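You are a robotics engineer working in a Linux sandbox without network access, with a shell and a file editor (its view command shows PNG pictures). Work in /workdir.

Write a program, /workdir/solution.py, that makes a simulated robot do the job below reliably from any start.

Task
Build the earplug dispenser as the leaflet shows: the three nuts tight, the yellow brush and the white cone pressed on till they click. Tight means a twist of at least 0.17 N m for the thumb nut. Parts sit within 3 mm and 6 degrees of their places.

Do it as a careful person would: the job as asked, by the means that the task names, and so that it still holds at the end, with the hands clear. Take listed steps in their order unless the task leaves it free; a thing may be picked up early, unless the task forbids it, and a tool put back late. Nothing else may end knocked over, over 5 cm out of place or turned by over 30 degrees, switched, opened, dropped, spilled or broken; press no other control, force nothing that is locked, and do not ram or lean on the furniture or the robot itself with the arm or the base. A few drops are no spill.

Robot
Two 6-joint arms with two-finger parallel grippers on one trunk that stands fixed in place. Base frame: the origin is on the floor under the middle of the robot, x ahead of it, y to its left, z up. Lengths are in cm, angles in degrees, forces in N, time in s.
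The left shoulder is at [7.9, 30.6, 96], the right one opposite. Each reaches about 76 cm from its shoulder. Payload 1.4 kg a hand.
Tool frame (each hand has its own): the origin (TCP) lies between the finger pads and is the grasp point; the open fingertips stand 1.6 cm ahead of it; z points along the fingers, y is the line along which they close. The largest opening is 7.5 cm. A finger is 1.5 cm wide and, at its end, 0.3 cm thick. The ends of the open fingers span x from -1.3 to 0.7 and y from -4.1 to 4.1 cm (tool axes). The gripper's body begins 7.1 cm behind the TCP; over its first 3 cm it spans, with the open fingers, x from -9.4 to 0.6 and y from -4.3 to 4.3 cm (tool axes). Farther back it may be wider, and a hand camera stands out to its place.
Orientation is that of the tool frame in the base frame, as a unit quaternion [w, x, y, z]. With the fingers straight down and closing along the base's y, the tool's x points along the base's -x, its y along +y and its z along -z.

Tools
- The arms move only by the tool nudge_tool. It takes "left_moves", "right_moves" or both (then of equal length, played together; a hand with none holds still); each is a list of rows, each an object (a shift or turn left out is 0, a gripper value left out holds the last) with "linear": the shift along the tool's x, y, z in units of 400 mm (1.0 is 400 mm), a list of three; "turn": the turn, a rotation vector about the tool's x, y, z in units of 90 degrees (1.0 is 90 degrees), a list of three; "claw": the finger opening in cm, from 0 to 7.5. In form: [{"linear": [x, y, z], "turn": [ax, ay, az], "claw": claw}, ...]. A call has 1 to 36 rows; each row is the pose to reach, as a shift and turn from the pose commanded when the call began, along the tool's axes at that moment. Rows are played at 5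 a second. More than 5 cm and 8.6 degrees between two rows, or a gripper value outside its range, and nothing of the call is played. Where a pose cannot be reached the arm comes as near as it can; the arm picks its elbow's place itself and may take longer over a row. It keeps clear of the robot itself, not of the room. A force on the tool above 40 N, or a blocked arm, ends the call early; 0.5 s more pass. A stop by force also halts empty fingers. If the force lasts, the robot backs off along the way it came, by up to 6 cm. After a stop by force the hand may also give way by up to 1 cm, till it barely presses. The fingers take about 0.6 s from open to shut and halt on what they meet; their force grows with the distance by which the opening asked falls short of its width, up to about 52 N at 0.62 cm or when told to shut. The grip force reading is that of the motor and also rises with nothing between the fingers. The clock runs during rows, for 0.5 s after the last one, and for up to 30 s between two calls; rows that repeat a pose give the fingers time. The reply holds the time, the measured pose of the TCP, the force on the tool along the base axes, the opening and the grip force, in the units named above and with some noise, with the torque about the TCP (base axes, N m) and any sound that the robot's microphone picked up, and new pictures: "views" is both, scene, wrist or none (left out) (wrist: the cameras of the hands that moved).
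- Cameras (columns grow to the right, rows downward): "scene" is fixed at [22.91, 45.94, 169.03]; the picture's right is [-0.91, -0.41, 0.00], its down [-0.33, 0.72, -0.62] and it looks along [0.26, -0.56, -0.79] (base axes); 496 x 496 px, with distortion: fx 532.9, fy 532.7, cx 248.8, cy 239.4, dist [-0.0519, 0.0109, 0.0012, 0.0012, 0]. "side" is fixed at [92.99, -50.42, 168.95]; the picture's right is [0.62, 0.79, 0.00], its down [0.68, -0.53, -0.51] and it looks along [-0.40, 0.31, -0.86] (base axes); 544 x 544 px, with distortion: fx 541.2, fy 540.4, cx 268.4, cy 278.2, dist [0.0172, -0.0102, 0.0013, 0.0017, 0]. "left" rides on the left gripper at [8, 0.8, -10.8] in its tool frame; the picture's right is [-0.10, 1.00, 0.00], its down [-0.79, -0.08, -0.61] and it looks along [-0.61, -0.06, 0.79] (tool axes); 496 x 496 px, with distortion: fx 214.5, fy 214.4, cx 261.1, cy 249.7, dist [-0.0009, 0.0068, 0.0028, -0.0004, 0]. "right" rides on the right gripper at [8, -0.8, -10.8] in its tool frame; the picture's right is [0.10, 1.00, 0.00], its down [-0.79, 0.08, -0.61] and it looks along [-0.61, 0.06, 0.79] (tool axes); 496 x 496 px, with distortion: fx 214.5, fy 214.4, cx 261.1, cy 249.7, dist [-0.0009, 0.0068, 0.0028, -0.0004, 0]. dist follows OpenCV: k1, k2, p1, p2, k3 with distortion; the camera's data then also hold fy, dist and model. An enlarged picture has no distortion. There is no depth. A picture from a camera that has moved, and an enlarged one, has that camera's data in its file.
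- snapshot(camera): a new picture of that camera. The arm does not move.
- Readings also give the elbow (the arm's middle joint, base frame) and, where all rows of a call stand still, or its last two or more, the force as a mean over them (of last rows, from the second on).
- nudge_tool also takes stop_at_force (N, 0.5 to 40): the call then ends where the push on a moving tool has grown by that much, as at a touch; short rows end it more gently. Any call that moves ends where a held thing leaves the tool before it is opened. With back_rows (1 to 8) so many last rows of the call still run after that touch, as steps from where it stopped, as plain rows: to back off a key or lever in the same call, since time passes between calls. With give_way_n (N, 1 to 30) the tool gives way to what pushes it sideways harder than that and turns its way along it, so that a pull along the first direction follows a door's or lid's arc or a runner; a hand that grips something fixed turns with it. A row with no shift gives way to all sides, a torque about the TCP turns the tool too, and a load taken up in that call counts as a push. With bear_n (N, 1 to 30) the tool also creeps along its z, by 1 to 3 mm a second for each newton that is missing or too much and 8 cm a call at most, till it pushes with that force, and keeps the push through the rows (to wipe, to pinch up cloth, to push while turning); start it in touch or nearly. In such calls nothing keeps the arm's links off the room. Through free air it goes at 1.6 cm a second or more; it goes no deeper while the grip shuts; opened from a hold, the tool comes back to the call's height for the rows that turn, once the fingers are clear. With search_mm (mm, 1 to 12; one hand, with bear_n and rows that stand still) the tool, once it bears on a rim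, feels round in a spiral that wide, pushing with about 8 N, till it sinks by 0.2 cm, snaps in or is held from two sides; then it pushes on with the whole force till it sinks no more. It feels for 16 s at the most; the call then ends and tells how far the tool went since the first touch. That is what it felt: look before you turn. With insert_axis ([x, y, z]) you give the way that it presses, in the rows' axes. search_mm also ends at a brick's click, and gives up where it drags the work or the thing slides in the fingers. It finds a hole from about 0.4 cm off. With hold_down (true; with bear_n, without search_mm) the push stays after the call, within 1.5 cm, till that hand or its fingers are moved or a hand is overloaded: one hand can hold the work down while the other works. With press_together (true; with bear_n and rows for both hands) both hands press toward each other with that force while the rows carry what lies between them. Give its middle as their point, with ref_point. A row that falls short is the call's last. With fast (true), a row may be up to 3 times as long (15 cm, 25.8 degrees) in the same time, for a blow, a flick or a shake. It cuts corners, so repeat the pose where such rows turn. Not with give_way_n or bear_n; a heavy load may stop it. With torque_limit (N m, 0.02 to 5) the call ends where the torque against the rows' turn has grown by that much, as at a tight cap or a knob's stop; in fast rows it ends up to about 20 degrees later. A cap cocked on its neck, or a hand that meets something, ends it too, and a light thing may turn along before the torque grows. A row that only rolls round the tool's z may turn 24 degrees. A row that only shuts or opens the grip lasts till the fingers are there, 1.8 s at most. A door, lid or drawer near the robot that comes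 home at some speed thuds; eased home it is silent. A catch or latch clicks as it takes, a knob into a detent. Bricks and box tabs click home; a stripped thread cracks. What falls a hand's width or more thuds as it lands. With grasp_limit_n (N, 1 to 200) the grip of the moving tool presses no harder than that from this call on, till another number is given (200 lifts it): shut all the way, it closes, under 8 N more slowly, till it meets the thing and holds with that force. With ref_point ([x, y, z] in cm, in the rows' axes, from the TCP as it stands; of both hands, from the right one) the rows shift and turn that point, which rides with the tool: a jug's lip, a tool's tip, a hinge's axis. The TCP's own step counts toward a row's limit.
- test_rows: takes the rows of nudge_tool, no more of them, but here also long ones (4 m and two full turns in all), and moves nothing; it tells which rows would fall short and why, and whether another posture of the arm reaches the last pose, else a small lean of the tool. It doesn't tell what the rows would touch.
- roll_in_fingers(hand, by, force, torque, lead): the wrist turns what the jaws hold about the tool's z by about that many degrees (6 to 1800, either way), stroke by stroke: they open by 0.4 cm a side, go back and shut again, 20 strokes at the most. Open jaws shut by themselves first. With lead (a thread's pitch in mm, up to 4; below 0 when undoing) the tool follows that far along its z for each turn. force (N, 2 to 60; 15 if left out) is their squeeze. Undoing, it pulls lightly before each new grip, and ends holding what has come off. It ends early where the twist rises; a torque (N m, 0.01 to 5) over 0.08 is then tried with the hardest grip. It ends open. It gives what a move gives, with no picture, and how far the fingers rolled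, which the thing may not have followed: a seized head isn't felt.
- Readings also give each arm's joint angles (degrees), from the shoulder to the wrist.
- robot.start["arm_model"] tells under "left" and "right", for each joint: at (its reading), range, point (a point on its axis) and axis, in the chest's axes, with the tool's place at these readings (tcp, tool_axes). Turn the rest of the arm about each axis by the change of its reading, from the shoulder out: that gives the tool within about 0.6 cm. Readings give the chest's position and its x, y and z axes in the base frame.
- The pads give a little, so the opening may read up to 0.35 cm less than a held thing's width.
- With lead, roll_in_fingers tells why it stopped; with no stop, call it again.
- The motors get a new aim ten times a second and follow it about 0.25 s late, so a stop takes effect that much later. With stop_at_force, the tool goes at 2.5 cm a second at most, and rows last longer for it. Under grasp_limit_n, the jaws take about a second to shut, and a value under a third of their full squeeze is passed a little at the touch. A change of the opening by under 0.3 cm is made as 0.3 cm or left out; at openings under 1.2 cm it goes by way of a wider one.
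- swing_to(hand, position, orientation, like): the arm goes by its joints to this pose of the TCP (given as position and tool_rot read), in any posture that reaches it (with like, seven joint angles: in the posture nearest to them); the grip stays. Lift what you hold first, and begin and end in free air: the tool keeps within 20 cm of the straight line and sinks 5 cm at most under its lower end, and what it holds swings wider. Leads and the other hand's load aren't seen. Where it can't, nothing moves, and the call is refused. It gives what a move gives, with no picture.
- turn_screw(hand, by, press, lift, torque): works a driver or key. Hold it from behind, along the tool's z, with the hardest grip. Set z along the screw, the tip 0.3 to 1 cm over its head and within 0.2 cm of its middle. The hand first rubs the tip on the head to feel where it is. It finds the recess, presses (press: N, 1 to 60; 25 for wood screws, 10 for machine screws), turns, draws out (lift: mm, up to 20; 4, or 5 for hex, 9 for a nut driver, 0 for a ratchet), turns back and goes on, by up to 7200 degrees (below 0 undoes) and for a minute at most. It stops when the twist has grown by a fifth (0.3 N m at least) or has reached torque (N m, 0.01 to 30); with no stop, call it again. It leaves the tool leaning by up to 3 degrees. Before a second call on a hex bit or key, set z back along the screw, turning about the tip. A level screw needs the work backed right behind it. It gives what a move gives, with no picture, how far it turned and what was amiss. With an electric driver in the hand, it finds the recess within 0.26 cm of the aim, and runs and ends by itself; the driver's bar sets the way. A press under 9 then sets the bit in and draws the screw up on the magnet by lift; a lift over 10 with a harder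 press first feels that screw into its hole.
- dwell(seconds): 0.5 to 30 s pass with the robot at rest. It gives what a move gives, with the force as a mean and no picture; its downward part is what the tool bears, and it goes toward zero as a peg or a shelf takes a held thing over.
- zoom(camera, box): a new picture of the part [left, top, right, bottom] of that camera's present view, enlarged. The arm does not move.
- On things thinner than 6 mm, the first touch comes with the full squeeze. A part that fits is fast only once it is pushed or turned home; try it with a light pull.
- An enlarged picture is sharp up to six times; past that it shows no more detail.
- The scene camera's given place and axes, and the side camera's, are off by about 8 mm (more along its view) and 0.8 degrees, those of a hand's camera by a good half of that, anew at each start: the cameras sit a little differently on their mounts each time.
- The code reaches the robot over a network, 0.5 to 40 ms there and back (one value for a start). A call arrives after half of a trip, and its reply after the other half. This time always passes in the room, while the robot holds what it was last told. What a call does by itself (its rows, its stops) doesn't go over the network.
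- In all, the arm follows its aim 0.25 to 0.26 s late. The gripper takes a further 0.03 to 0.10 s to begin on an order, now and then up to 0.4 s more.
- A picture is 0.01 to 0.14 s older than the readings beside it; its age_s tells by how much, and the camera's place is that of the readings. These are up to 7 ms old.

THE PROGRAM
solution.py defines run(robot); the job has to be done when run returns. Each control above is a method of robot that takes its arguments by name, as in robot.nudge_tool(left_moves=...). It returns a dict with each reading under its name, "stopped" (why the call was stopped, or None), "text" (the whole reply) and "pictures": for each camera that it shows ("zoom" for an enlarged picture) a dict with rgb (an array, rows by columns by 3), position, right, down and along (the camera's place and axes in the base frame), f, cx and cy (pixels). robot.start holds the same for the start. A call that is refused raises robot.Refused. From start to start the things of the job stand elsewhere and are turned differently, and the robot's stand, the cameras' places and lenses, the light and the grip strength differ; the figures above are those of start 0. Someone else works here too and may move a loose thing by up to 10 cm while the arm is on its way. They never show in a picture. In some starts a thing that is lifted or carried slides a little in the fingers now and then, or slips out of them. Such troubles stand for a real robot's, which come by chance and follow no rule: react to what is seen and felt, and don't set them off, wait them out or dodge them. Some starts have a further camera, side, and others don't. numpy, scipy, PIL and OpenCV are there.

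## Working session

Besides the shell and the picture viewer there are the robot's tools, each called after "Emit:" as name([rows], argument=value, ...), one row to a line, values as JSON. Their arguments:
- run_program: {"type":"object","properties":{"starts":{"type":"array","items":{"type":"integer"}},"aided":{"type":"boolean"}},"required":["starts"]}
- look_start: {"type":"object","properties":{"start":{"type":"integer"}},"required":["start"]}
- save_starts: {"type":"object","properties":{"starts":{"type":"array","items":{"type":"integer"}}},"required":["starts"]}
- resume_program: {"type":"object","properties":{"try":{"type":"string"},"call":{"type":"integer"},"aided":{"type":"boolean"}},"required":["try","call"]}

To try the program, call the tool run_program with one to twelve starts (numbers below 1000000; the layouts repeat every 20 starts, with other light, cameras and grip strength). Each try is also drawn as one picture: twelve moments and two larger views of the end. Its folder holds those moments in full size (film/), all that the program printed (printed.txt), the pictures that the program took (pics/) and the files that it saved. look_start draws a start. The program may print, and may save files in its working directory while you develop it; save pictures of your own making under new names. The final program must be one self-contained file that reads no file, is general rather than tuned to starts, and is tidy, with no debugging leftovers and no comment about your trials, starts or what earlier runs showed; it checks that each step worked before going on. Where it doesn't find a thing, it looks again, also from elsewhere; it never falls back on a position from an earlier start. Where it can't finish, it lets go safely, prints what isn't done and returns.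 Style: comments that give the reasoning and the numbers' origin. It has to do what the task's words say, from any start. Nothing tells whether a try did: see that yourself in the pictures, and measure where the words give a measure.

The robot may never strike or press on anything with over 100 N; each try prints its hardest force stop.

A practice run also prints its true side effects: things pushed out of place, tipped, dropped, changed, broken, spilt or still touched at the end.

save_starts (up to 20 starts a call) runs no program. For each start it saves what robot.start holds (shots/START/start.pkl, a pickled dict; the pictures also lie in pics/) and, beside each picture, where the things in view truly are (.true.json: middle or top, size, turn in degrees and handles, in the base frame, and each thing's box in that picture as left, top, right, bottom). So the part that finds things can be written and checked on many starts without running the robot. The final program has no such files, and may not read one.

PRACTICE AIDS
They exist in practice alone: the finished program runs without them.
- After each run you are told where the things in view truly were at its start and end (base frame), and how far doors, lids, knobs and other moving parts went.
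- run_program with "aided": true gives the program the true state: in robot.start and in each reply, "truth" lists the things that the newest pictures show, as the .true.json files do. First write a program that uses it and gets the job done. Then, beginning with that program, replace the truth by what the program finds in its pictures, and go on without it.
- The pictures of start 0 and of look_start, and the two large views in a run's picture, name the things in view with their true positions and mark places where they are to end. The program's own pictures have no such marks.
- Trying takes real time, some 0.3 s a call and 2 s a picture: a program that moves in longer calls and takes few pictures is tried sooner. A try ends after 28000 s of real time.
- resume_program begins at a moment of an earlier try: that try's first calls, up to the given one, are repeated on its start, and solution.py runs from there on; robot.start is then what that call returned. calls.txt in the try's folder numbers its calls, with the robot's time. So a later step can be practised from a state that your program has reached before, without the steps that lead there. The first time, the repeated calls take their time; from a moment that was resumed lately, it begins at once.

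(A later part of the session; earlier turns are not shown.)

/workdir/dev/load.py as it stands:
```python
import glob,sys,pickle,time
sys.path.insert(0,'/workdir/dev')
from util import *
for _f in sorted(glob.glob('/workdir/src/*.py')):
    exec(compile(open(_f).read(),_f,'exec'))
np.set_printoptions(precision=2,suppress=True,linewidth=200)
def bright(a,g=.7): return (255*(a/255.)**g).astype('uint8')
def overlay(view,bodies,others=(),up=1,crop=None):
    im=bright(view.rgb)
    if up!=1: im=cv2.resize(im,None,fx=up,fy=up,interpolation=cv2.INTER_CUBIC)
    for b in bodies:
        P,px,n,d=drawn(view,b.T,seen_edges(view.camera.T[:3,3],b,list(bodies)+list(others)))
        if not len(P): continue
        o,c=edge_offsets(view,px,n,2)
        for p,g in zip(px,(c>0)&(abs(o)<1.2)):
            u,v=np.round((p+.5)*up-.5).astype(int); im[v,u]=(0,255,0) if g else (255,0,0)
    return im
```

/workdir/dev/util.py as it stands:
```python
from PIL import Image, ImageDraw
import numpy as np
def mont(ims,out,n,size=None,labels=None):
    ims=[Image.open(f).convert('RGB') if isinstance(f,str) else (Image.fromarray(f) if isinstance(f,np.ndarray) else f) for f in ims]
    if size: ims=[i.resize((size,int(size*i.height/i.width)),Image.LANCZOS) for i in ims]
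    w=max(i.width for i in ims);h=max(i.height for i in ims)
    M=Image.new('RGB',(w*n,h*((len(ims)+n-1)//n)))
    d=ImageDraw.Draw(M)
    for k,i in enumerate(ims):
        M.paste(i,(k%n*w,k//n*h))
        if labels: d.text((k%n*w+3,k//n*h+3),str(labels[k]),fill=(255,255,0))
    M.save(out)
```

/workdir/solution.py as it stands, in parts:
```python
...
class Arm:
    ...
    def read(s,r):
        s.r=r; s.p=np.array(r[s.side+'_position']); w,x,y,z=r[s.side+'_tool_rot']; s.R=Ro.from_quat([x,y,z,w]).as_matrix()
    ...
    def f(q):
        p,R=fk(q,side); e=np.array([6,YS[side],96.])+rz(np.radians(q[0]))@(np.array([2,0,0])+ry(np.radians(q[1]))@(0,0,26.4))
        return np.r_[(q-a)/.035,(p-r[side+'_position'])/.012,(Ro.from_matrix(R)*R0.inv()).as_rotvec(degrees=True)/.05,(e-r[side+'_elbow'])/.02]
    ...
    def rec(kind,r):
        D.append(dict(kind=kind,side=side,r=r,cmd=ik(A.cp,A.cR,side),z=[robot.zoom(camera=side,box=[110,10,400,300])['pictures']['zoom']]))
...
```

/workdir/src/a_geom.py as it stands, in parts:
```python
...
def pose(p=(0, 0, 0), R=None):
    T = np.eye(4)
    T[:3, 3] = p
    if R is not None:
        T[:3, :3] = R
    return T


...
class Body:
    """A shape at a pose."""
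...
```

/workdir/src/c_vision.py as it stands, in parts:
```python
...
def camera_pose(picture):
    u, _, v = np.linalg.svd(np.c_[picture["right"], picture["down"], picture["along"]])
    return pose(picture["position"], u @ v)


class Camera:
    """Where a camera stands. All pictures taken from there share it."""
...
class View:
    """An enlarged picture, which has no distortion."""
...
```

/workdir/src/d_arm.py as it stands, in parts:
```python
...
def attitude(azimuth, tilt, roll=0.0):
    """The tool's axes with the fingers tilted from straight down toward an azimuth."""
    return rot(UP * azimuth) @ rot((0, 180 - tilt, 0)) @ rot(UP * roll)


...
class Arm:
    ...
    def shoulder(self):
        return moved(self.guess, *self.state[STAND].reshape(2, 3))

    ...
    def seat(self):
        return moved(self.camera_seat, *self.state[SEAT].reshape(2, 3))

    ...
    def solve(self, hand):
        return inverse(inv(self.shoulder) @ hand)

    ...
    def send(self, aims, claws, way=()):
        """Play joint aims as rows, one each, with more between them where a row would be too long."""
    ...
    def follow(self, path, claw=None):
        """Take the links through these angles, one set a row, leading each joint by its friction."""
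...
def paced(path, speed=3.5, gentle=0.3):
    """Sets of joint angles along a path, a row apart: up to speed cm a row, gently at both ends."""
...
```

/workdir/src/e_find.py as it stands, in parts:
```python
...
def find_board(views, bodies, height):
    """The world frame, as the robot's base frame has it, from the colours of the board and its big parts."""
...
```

```bash
cd /workdir; cat > dev/build.py <<'E'
"""build.py [main.py] : src/*.py (+ dev recorder + main) -> solution.py"""
import glob,sys
s=''.join(open(f).read() for f in sorted(glob.glob('/workdir/src/*.py')))
if len(sys.argv)>1:
    s+='\n\n'+open('/workdir/dev/rec.py').read()
    for m in sys.argv[1:]: s+='\n\n'+open(m).read()
open('/workdir/solution.py','w').write(s); compile(s,'solution.py','exec'); print(len(s.splitlines()),'lines')
E
cat > dev/rec.py <<'E'
import pickle, sys, time, traceback
np.set_printoptions(precision=2, suppress=True, linewidth=200)
class Recorder:
    def __init__(s, robot):
        s.robot, s.f, s.n = robot, open('rec.pkl', 'wb'), 0
        s.start, s.Refused = robot.start, robot.Refused
        s.real = {}
        s.put('start', {}, robot.start)
    def put(s, name, kw, r):
        r = dict(r)
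        r['pictures'] = {k: {**p, 'rgb': cv2.imencode('.png', p['rgb'])[1]} for k, p in (r.get('pictures') or {}).items()}
        pickle.dump((name, kw, r), s.f); s.f.flush()
    def __getattr__(s, name):
        def call(**kw):
            t = time.time(); r = getattr(s.robot, name)(**kw); s.n += 1
            e = s.real.setdefault(name, [0, 0]); e[0] += 1; e[1] += time.time() - t
            s.put(name, kw, {**r, 'real': time.time() - t}); return r
        return call
def run(robot):
    out = sys.stdout; sys.stdout = open('log.txt', 'w', buffering=1); t = time.time(); R = Recorder(robot); msg = ''
    try: msg = main(R) or ''
    except Exception: msg = traceback.format_exc()[-600:]; traceback.print_exc(file=sys.stdout)
    sys.stdout = out
    print(msg, 'real %.0f' % (time.time() - t), {k: (v[0], round(v[1])) for k, v in R.real.items()})
E
cat >> dev/load.py <<'E'
def records(d):
    out=[]
    with open(d+'/rec.pkl','rb') as f:
        while True:
            try: out.append(pickle.load(f))
            except Exception: return out
def decode(r):
    r=dict(r); r['pictures']={k:{**p,'rgb':cv2.imdecode(p['rgb'],1)} for k,p in r['pictures'].items()}; return r
class EndOfRecord(BaseException): pass
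class Replay:
    class Refused(Exception): pass
    def __init__(s,d,stop=None): s.R=records(d); s.start=decode(s.R[0][2]); s.n=0; s.stop=stop
    def __getattr__(s,name):
        def call(**kw):
            s.n+=1
            if s.n>=len(s.R) or s.n==s.stop: raise EndOfRecord('end')
            if s.R[s.n][0]!=name: raise EndOfRecord(f'call {s.n}: {name} but recorded {s.R[s.n][0]}')
            return decode(s.R[s.n][2])
        return call
E
cat > dev/m_survey.py <<'E'
def viewpoint(arm, target, distance, steep, skew=0, lead=22, roll=0):
    to = np.array(target, float) - arm.shoulder[:3, 3]
    az = np.degrees(np.arctan2(to[1], to[0])) + skew
    R = attitude(az, steep + lead - 37.6, roll)
    return pose(target - distance * attitude(az, steep)[:, 2] - R @ arm.seat[:3, 3], R)
def main(robot):
    B=[Body('board',BOARD,np.eye(4)),Body('base',BASE,np.eye(4))]+[Body(n,SHAPES[n],pose((*p,0))) for n,p in LAID.items()]
    p=robot.start['pictures']['scene']; n=len(p['rgb'])
    p=robot.zoom(camera='scene',box=[0,0,n,n])['pictures']['zoom']
    sc,W=find_board([View(p,Camera('scene',camera_pose(p)))],B,75.1)
    for side,targets in(('right',[((-4,10),-15),((-4,-12),15),((-4,-34),-10)]),('left',[((-4,12),15),((-4,32),-15)])):
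        A=Arm(robot,side,inv(W))
        def go(T,claw=None):
            th=A.solve(T)[0].clip(LOW,HIGH); r=A.follow(paced([A.angles,th]),claw); print(robot.n,side,th,'err',A.angles-th,r['stopped'])
        go(viewpoint(A,(-14,-22 if side=='right' else 22,0),27,22,0,0))
        for w in(7.5,4,0.8):
            A.send([A.aim]*3,[w]*3); robot.zoom(camera=side,box=[130,180,390,440])
        for t,skew in targets:
            go(viewpoint(A,(*t,0),40,30,skew),0.3)
            robot.zoom(camera=side,box=[0,0,496,496]); k=496/3
            for i in range(2):
                for j in range(3): robot.zoom(camera=side,box=[j*k,i*k,j*k+k,i*k+k])
        s=1 if side=='left' else -1
        go(inv(W)@pose((24,48*s,102),attitude(45*s,10)))
E
python dev/build.py dev/m_survey.py
```

```text
799 lines
```

Emit:
run_program(starts=[100,106], aided=true)

```text
start 100: the program ran to its end; ended at 48 s after 59 calls; force stops 0; side effects: none; picture: runs/009_start100/film.png
truly, at the start (base frame, cm): catch cup middle [46.5, 3.0, 76.4], turned -90.0 degrees; long sleeve middle [39.1, 12.1, 74.8], turned 90.0 degrees; long sleeve middle [41.6, 15.3, 77.3], turned -70.0 degrees; long sleeve middle [75.1, 17.4, 76.2], turned 20.0 degrees; axle plate middle [62.6, 7.0, 77.1], turned -90.0 degrees; glide ring middle [54.0, 20.5, 76.2], turned -90.0 degrees; dosing wheel middle [65.0, 20.0, 77.5], turned -90.0 degrees; short sleeve middle [40.7, -34.5, 75.5], turned -83.0 degrees; short sleeve middle [44.1, -27.0, 76.6], turned 16.0 degrees; short sleeve middle [50.5, -35.5, 76.6], turned -90.0 degrees; collar plate middle [62.6, -30.5, 76.0], turned -90.0 degrees; hopper tube middle [66.0, -52.2, 78.7], turned -2.0 degrees; hopper lid middle [55.0, -44.5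, 76.6], turned -90.0 degrees; sign card middle [45.0, -6.5, 77.2], turned -90.0 degrees; thumb nut middle [40.5, -15.0, 75.0], turned 94.0 degrees; thumb nut middle [48.0, -18.2, 75.9], turned -78.0 degrees
truly, at the end (base frame, cm): catch cup middle [46.5, 3.0, 76.4], turned -90.0 degrees; long sleeve middle [39.1, 12.1, 74.8], turned 90.0 degrees; long sleeve middle [41.6, 15.3, 77.3], turned -70.0 degrees; long sleeve middle [75.1, 17.4, 76.2], turned 20.0 degrees; axle plate middle [62.6, 7.0, 77.1], turned -90.0 degrees; glide ring middle [54.0, 20.5, 76.2], turned -90.0 degrees; dosing wheel middle [65.0, 20.0, 77.5], turned -90.0 degrees; short sleeve middle [40.7, -34.5, 75.5], turned -83.0 degrees; short sleeve middle [44.1, -27.0, 76.6], turned 16.0 degrees; short sleeve middle [50.5, -35.5, 76.6], turned -90.0 degrees; collar plate middle [62.6, -30.5, 76.0], turned -90.0 degrees; hopper tube middle [66.0, -52.2, 78.7], turned -2.0 degrees; hopper lid middle [55.0, -44.5, 76.6], turned -90.0 degrees; sign card middle [45.0, -6.5, 77.2], turned -90.0 degrees; thumb nut middle [40.5, -15.0, 75.0], turned 94.0 degrees; thumb nut middle [48.0, -18.2, 75.9], turned -78.0 degrees
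 real 93 {'zoom': (42, 42), 'swing_to': (2, 2), 'nudge_tool': (15, 48)}

start 106: the program ran to its end; ended at 46 s after 60 calls; force stops 0; side effects: none; picture: runs/009_start106/film.png
truly, at the start (base frame, cm): catch cup middle [31.5, -12.0, 76.4], turned -90.0 degrees; long sleeve middle [28.5, 15.0, 76.2], turned -92.0 degrees; long sleeve middle [40.8, 12.0, 76.2], turned -136.0 degrees; long sleeve middle [32.1, 16.6, 76.2], turned -86.0 degrees; axle plate middle [47.6, -8.0, 77.1], turned -90.0 degrees; glide ring middle [39.0, 5.5, 76.2], turned -90.0 degrees; dosing wheel middle [50.0, 5.0, 77.5], turned -90.0 degrees; short sleeve middle [24.7, -45.4, 74.8], turned 97.0 degrees; short sleeve middle [59.2, -34.6, 75.5], turned 22.0 degrees; short sleeve middle [35.5, -50.5, 76.6], turned -90.0 degrees; collar plate middle [47.6, -45.5, 76.0], turned -90.0 degrees; hopper tube middle [51.9, -64.1, 79.1], turned -66.0 degrees; hopper lid middle [40.0, -59.5, 76.6], turned -90.0 degrees; sign card middle [30.0, -21.5, 77.2], turned -90.0 degrees; thumb nut middle [25.5, -40.8, 75.1], turned -155.0 degrees; thumb nut middle [31.5, -43.0, 75.9], turned 135.0 degrees
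truly, at the end (base frame, cm): catch cup middle [31.5, -12.0, 76.4], turned -90.0 degrees; long sleeve middle [28.5, 15.0, 76.2], turned -92.0 degrees; long sleeve middle [40.8, 12.0, 76.2], turned -136.0 degrees; long sleeve middle [32.1, 16.6, 76.2], turned -86.0 degrees; axle plate middle [47.6, -8.0, 77.1], turned -90.0 degrees; glide ring middle [39.0, 5.5, 76.2], turned -90.0 degrees; dosing wheel middle [50.0, 5.0, 77.5], turned -90.0 degrees; short sleeve middle [24.7, -45.4, 74.8], turned 97.0 degrees; short sleeve middle [59.2, -34.6, 75.5], turned 22.0 degrees; short sleeve middle [35.5, -50.5, 76.6], turned -90.0 degrees; collar plate middle [47.6, -45.5, 76.0], turned -90.0 degrees; hopper tube middle [51.9, -64.1, 79.1], turned -66.0 degrees; hopper lid middle [40.0, -59.5, 76.6], turned -90.0 degrees; sign card middle [30.0, -21.5, 77.2], turned -90.0 degrees; thumb nut middle [25.5, -40.8, 75.1], turned -155.0 degrees; thumb nut middle [31.5, -43.0, 75.9], turned 135.0 degrees
 real 93 {'zoom': (42, 45), 'swing_to': (3, 3), 'nudge_tool': (15, 44)}
```

```bash
cd /workdir; cat runs/009_start10[06]/log.txt; cd dev; python - <<'E'
from load import *
R=records('/workdir/runs/009_start106')
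for i,(n,k,r) in enumerate(R):
    if n=='swing_to' and R[i-1][0]=='nudge_tool': print(i,R[i-1][2]['text'][-400:])
print([(len(list(k.values())[0]),round(r['real'],1),r['clock']) for n,k,r in R if n=='nudge_tool'])
R=records('/workdir/runs/009_start100')
Z=[decode(r)['pictures']['zoom'] for n,k,r in R if n=='zoom']
big=np.vstack([np.hstack([z['rgb'] for z in Z[19+3*i:22+3*i]]) for i in(0,1)])
print([(z['f'],z['cx'],z['cy']) for z in Z[18:25]], R[0][2]['pictures']['right']['cx'],R[0][2]['pictures']['right']['cy'])
Image.fromarray(np.vstack([big[::-1,::-1],np.hstack([bright(z['rgb']) for z in Z[1:4]])])).save('/tmp/a.png')
E
```

```text
3 right [ -2.24  46.82 -22.59  81.36   0.25   0.89] err [-0.05  0.25 -0.21  0.34  0.07 -0.08] None
10 right [ 34.    48.67 -58.4   84.    -4.56  18.08] err [-0.12  0.56 -0.23  0.71  0.17 -0.07] None
18 right [  6.25  32.12 -34.88  78.99   4.27 -16.92] err [ 0.03  0.14  0.68 -0.57 -0.28  0.22] None
26 right [-12.58  37.2  -43.11  81.87  -3.23  12.7 ] err [ 0.12  0.71 -0.91  0.96  0.01 -0.01] None
34 right [-45.    -2.78   7.27  75.5    0.     0.  ] err [-0.23 -0.6   0.46 -0.22  0.21 -0.5 ] None
36 left [-25.05  59.7  -46.64  84.    -0.25  -0.89] err [ 0.1  -0.62 -0.1  -0.12  0.06 -0.01] None
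43 left [-32.84  48.1  -58.4   84.     4.58 -18.19] err [ 0.12  0.81 -1.68  0.38 -0.17  0.19] None
51 left [ -6.9   32.58 -36.06  79.71  -4.25  16.82] err [ 0.06  0.37  0.29 -0.41  0.24 -0.03] None
59 left [45.   -2.78  7.27 75.5   0.    0.  ] err [-0.06 -0.23 -0.16 -0.08 -0.11  0.2 ] None
3 right [-33.35  26.24  11.4   67.96   0.33   1.19] err [ 0.04  0.31 -0.11 -0.44 -0.06  0.02] None
11 right [27.78  2.35  3.99 70.19 -5.12 20.44] err [-2.03 -0.32  0.81  0.44  0.41 -0.64] None
19 right [-15.78  -2.93   9.25  70.     4.54 -18.01] err [-0.07 -0.81  0.68 -0.51 -0.04 -0.1 ] None
27 right [-36.16  19.82 -17.    73.16  -3.35  13.19] err [ 0.04  0.26  0.26  0.28  0.17 -0.09] None
35 right [-45.    -2.78   7.27  75.5    0.     0.  ] err [ 0.05 -0.61  0.49  0.29 -0.3   0.1 ] None
37 left [-53.64  51.84 -31.96  84.    -0.26  -0.95] err [ 0.07 -0.04 -0.03  0.3  -0.11  0.05] None
44 left [-54.61  47.18 -58.4   84.     4.61 -18.32] err [-0.07  0.39  0.63 -0.84 -0.42  0.01] None
52 left [-30.71  10.7   -5.57  71.14  -4.38  17.36] err [-0.    0.28 -0.25  0.15  0.09  0.04] None
60 left [45.   -2.78  7.27 75.5   0.    0.  ] err [ 0.04 -0.83  0.6   0.39 -0.21 -0.2 ] None
11 0
right_joint angles: [26.0, 1.7, 0.0, 94.4, 70.6, 94.8, 19.9]
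right_elbow: [8.5, -28.79, 122.4]
right hand out of reach, approached as far as the arm can: row 14 (row 14: the arm would meet the other arm; short by 0.4 cm and 1.0 degrees)
right joints allow a turn about the tool's z of: [100.0, 0.0]
chest position: [0.02, -0.0, 96.01]
chest axes: [[1.0, 0.0, 0.0], [0.0, 1.0, 0.0], [0.0, 0.0, 1.0]]
36 3, 0.919, -0.037]
right_ft_force: [-0.2, 0.7, -1.0]
right_wrist_torque: [0.01, 0.03, 0.01]
right_gripper_width: 0.29
right_grip_force: 0.0
right_joint angles: [-45.2, -3.7, 0.0, 97.4, 75.8, 90.2, 0.0]
right_elbow: [6.2, -30.19, 122.29]
right joints allow a turn about the tool's z of: [120.0, -120.0]
chest position: [0.02, -0.0, 96.01]
chest axes: [[1.0, 0.0, 0.0], [0.0, 1.0, 0.0], [0.0, 0.0, 1.0]]
[(15, 3.4, 4.5), (3, 1.4, 5.6), (3, 1.8, 6.9), (3, 1.6, 8.3), (19, 4.1, 11.7), (15, 3.7, 16.2), (17, 3.0, 20.4), (13, 3.2, 24.0), (17, 4.1, 28.7), (3, 2.2, 29.8), (3, 1.5, 31.2), (3, 1.4, 32.5), (15, 3.5, 36.1), (17, 3.6, 40.3), (23, 5.8, 45.7)]
[(216.6, 260.1, 251.8), (646.9, 778.9, 749.8), (642.4, 287.0, 748.3), (646.5, -207.9, 750.9), (643.4, 775.2, 254.1), (642.4, 287.0, 253.9), (642.7, -205.7, 254.1)] 261.1 249.7
```

View /tmp/a.png

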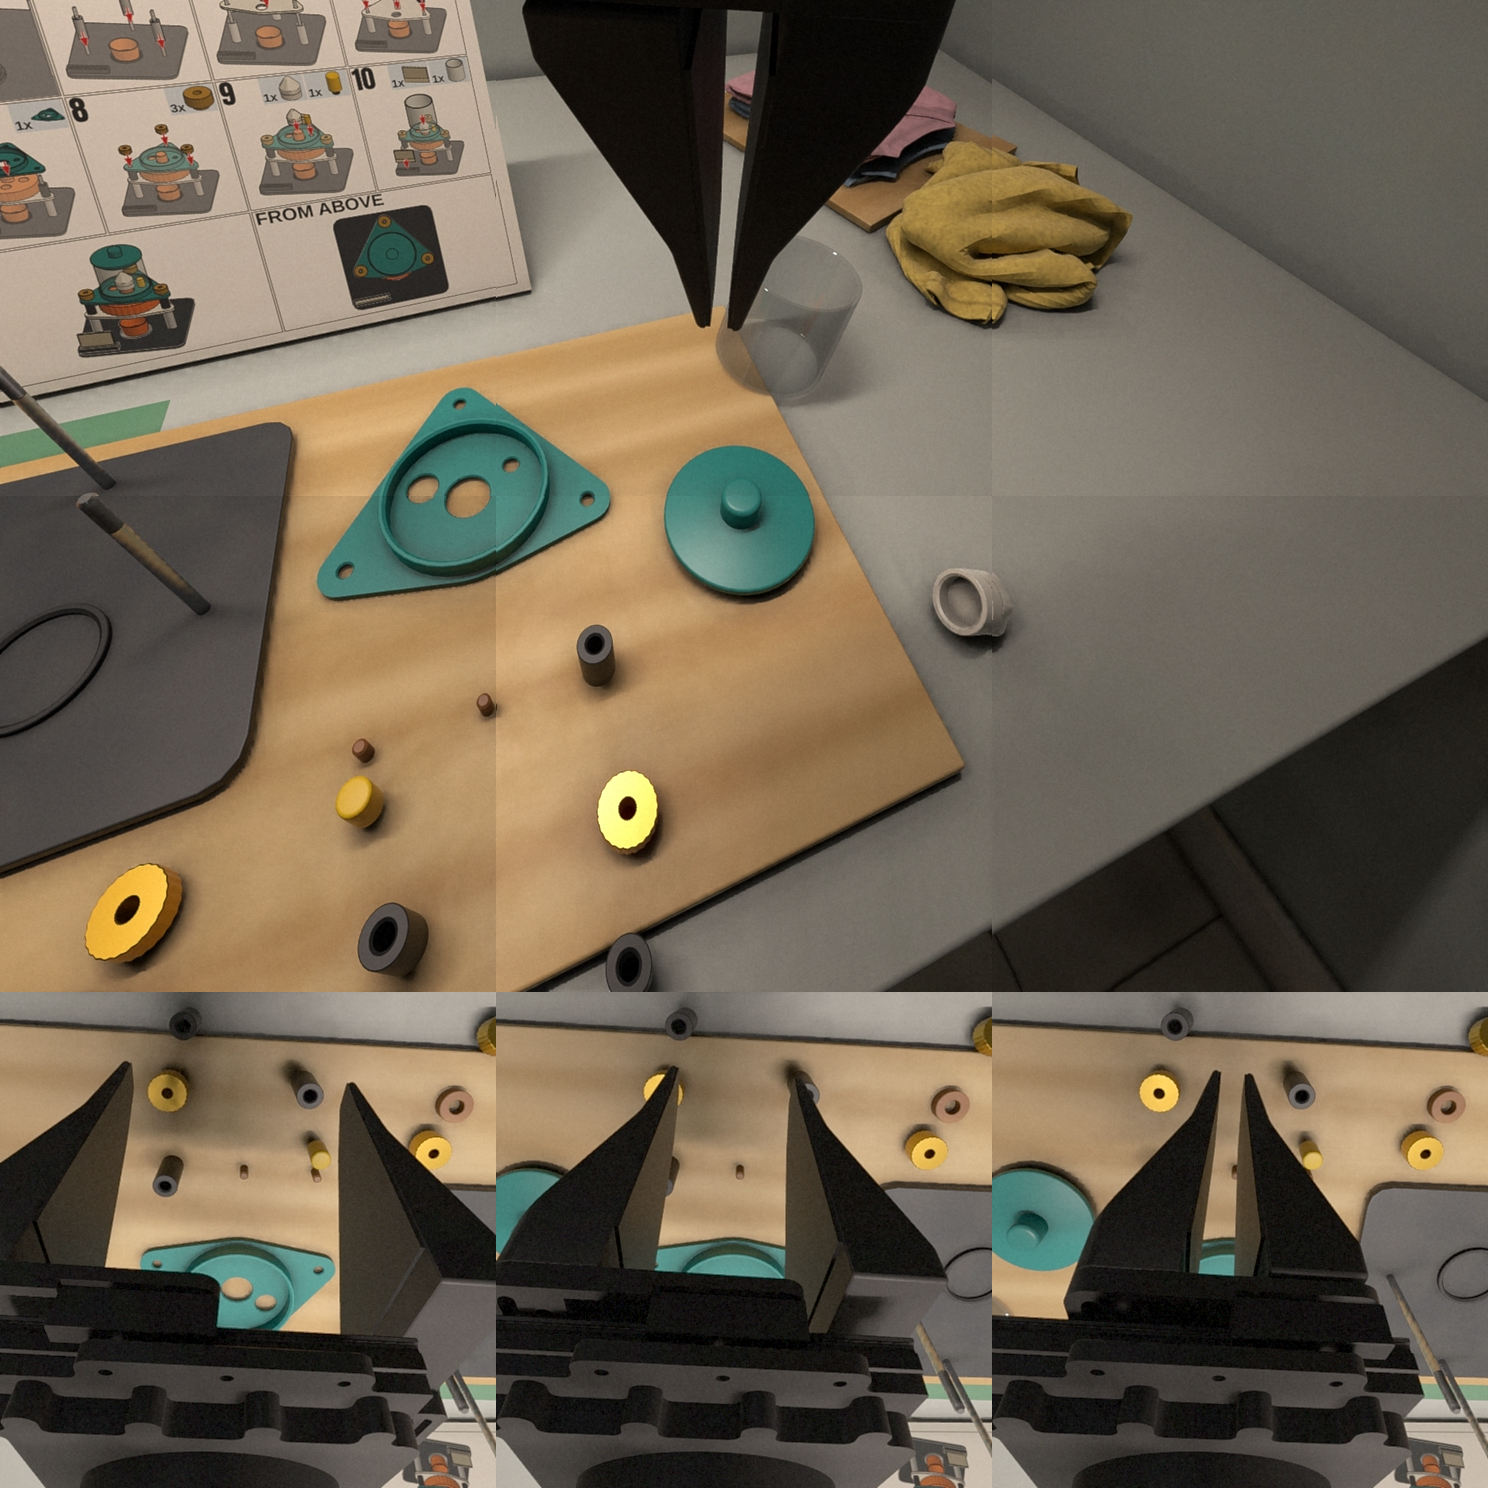

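```bash
cd /workdir; python - <<'E'
s=open('dev/m_survey.py').read()
a=s.index("    for side,targets in")
s=s[:a]+'''    arms={s:Arm(robot,s,inv(W)) for s in('left','right')}
    def park(A): A.follow(paced([A.angles,[30 if A.side=='left' else -30,-15,15,75,0,0]]))
    park(arms['left'])
    for side,targets in(('right',[((-10,10),-15),((-11,-12),15),((-11,-34),-10)]),('left',[((-10,12),15),((-11,32),-15)])):
        A=arms[side]
        def go(T,claw=None):
            th=A.solve(T)[0].clip(LOW,HIGH); r=A.follow(paced([A.angles,th]),claw); print(robot.n,side,th,'err',A.angles-th,r['stopped'])
        go(viewpoint(A,(-13,-22 if side=='right' else 22,0),28,22,0,0))
        for w in(7,4,0.8):
            A.send([A.aim]*3,[w]*3); robot.zoom(camera=side,box=[120,170,400,450])
        robot.zoom(camera=side,box=[211,195,311,295])
        for t,skew in targets:
            go(viewpoint(A,(*t,0),40,32,skew,20),0.3)
            robot.zoom(camera=side,box=[0,0,496,496]); k=176
            for i in range(2):
                for j in range(3): robot.zoom(camera=side,box=[j*160,i*160,j*160+k,i*160+k])
        if side=='right': park(A)
'''
open('dev/m_survey.py','w').write(s)
E
python dev/build.py dev/m_survey.py
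```

```text
802 lines
```

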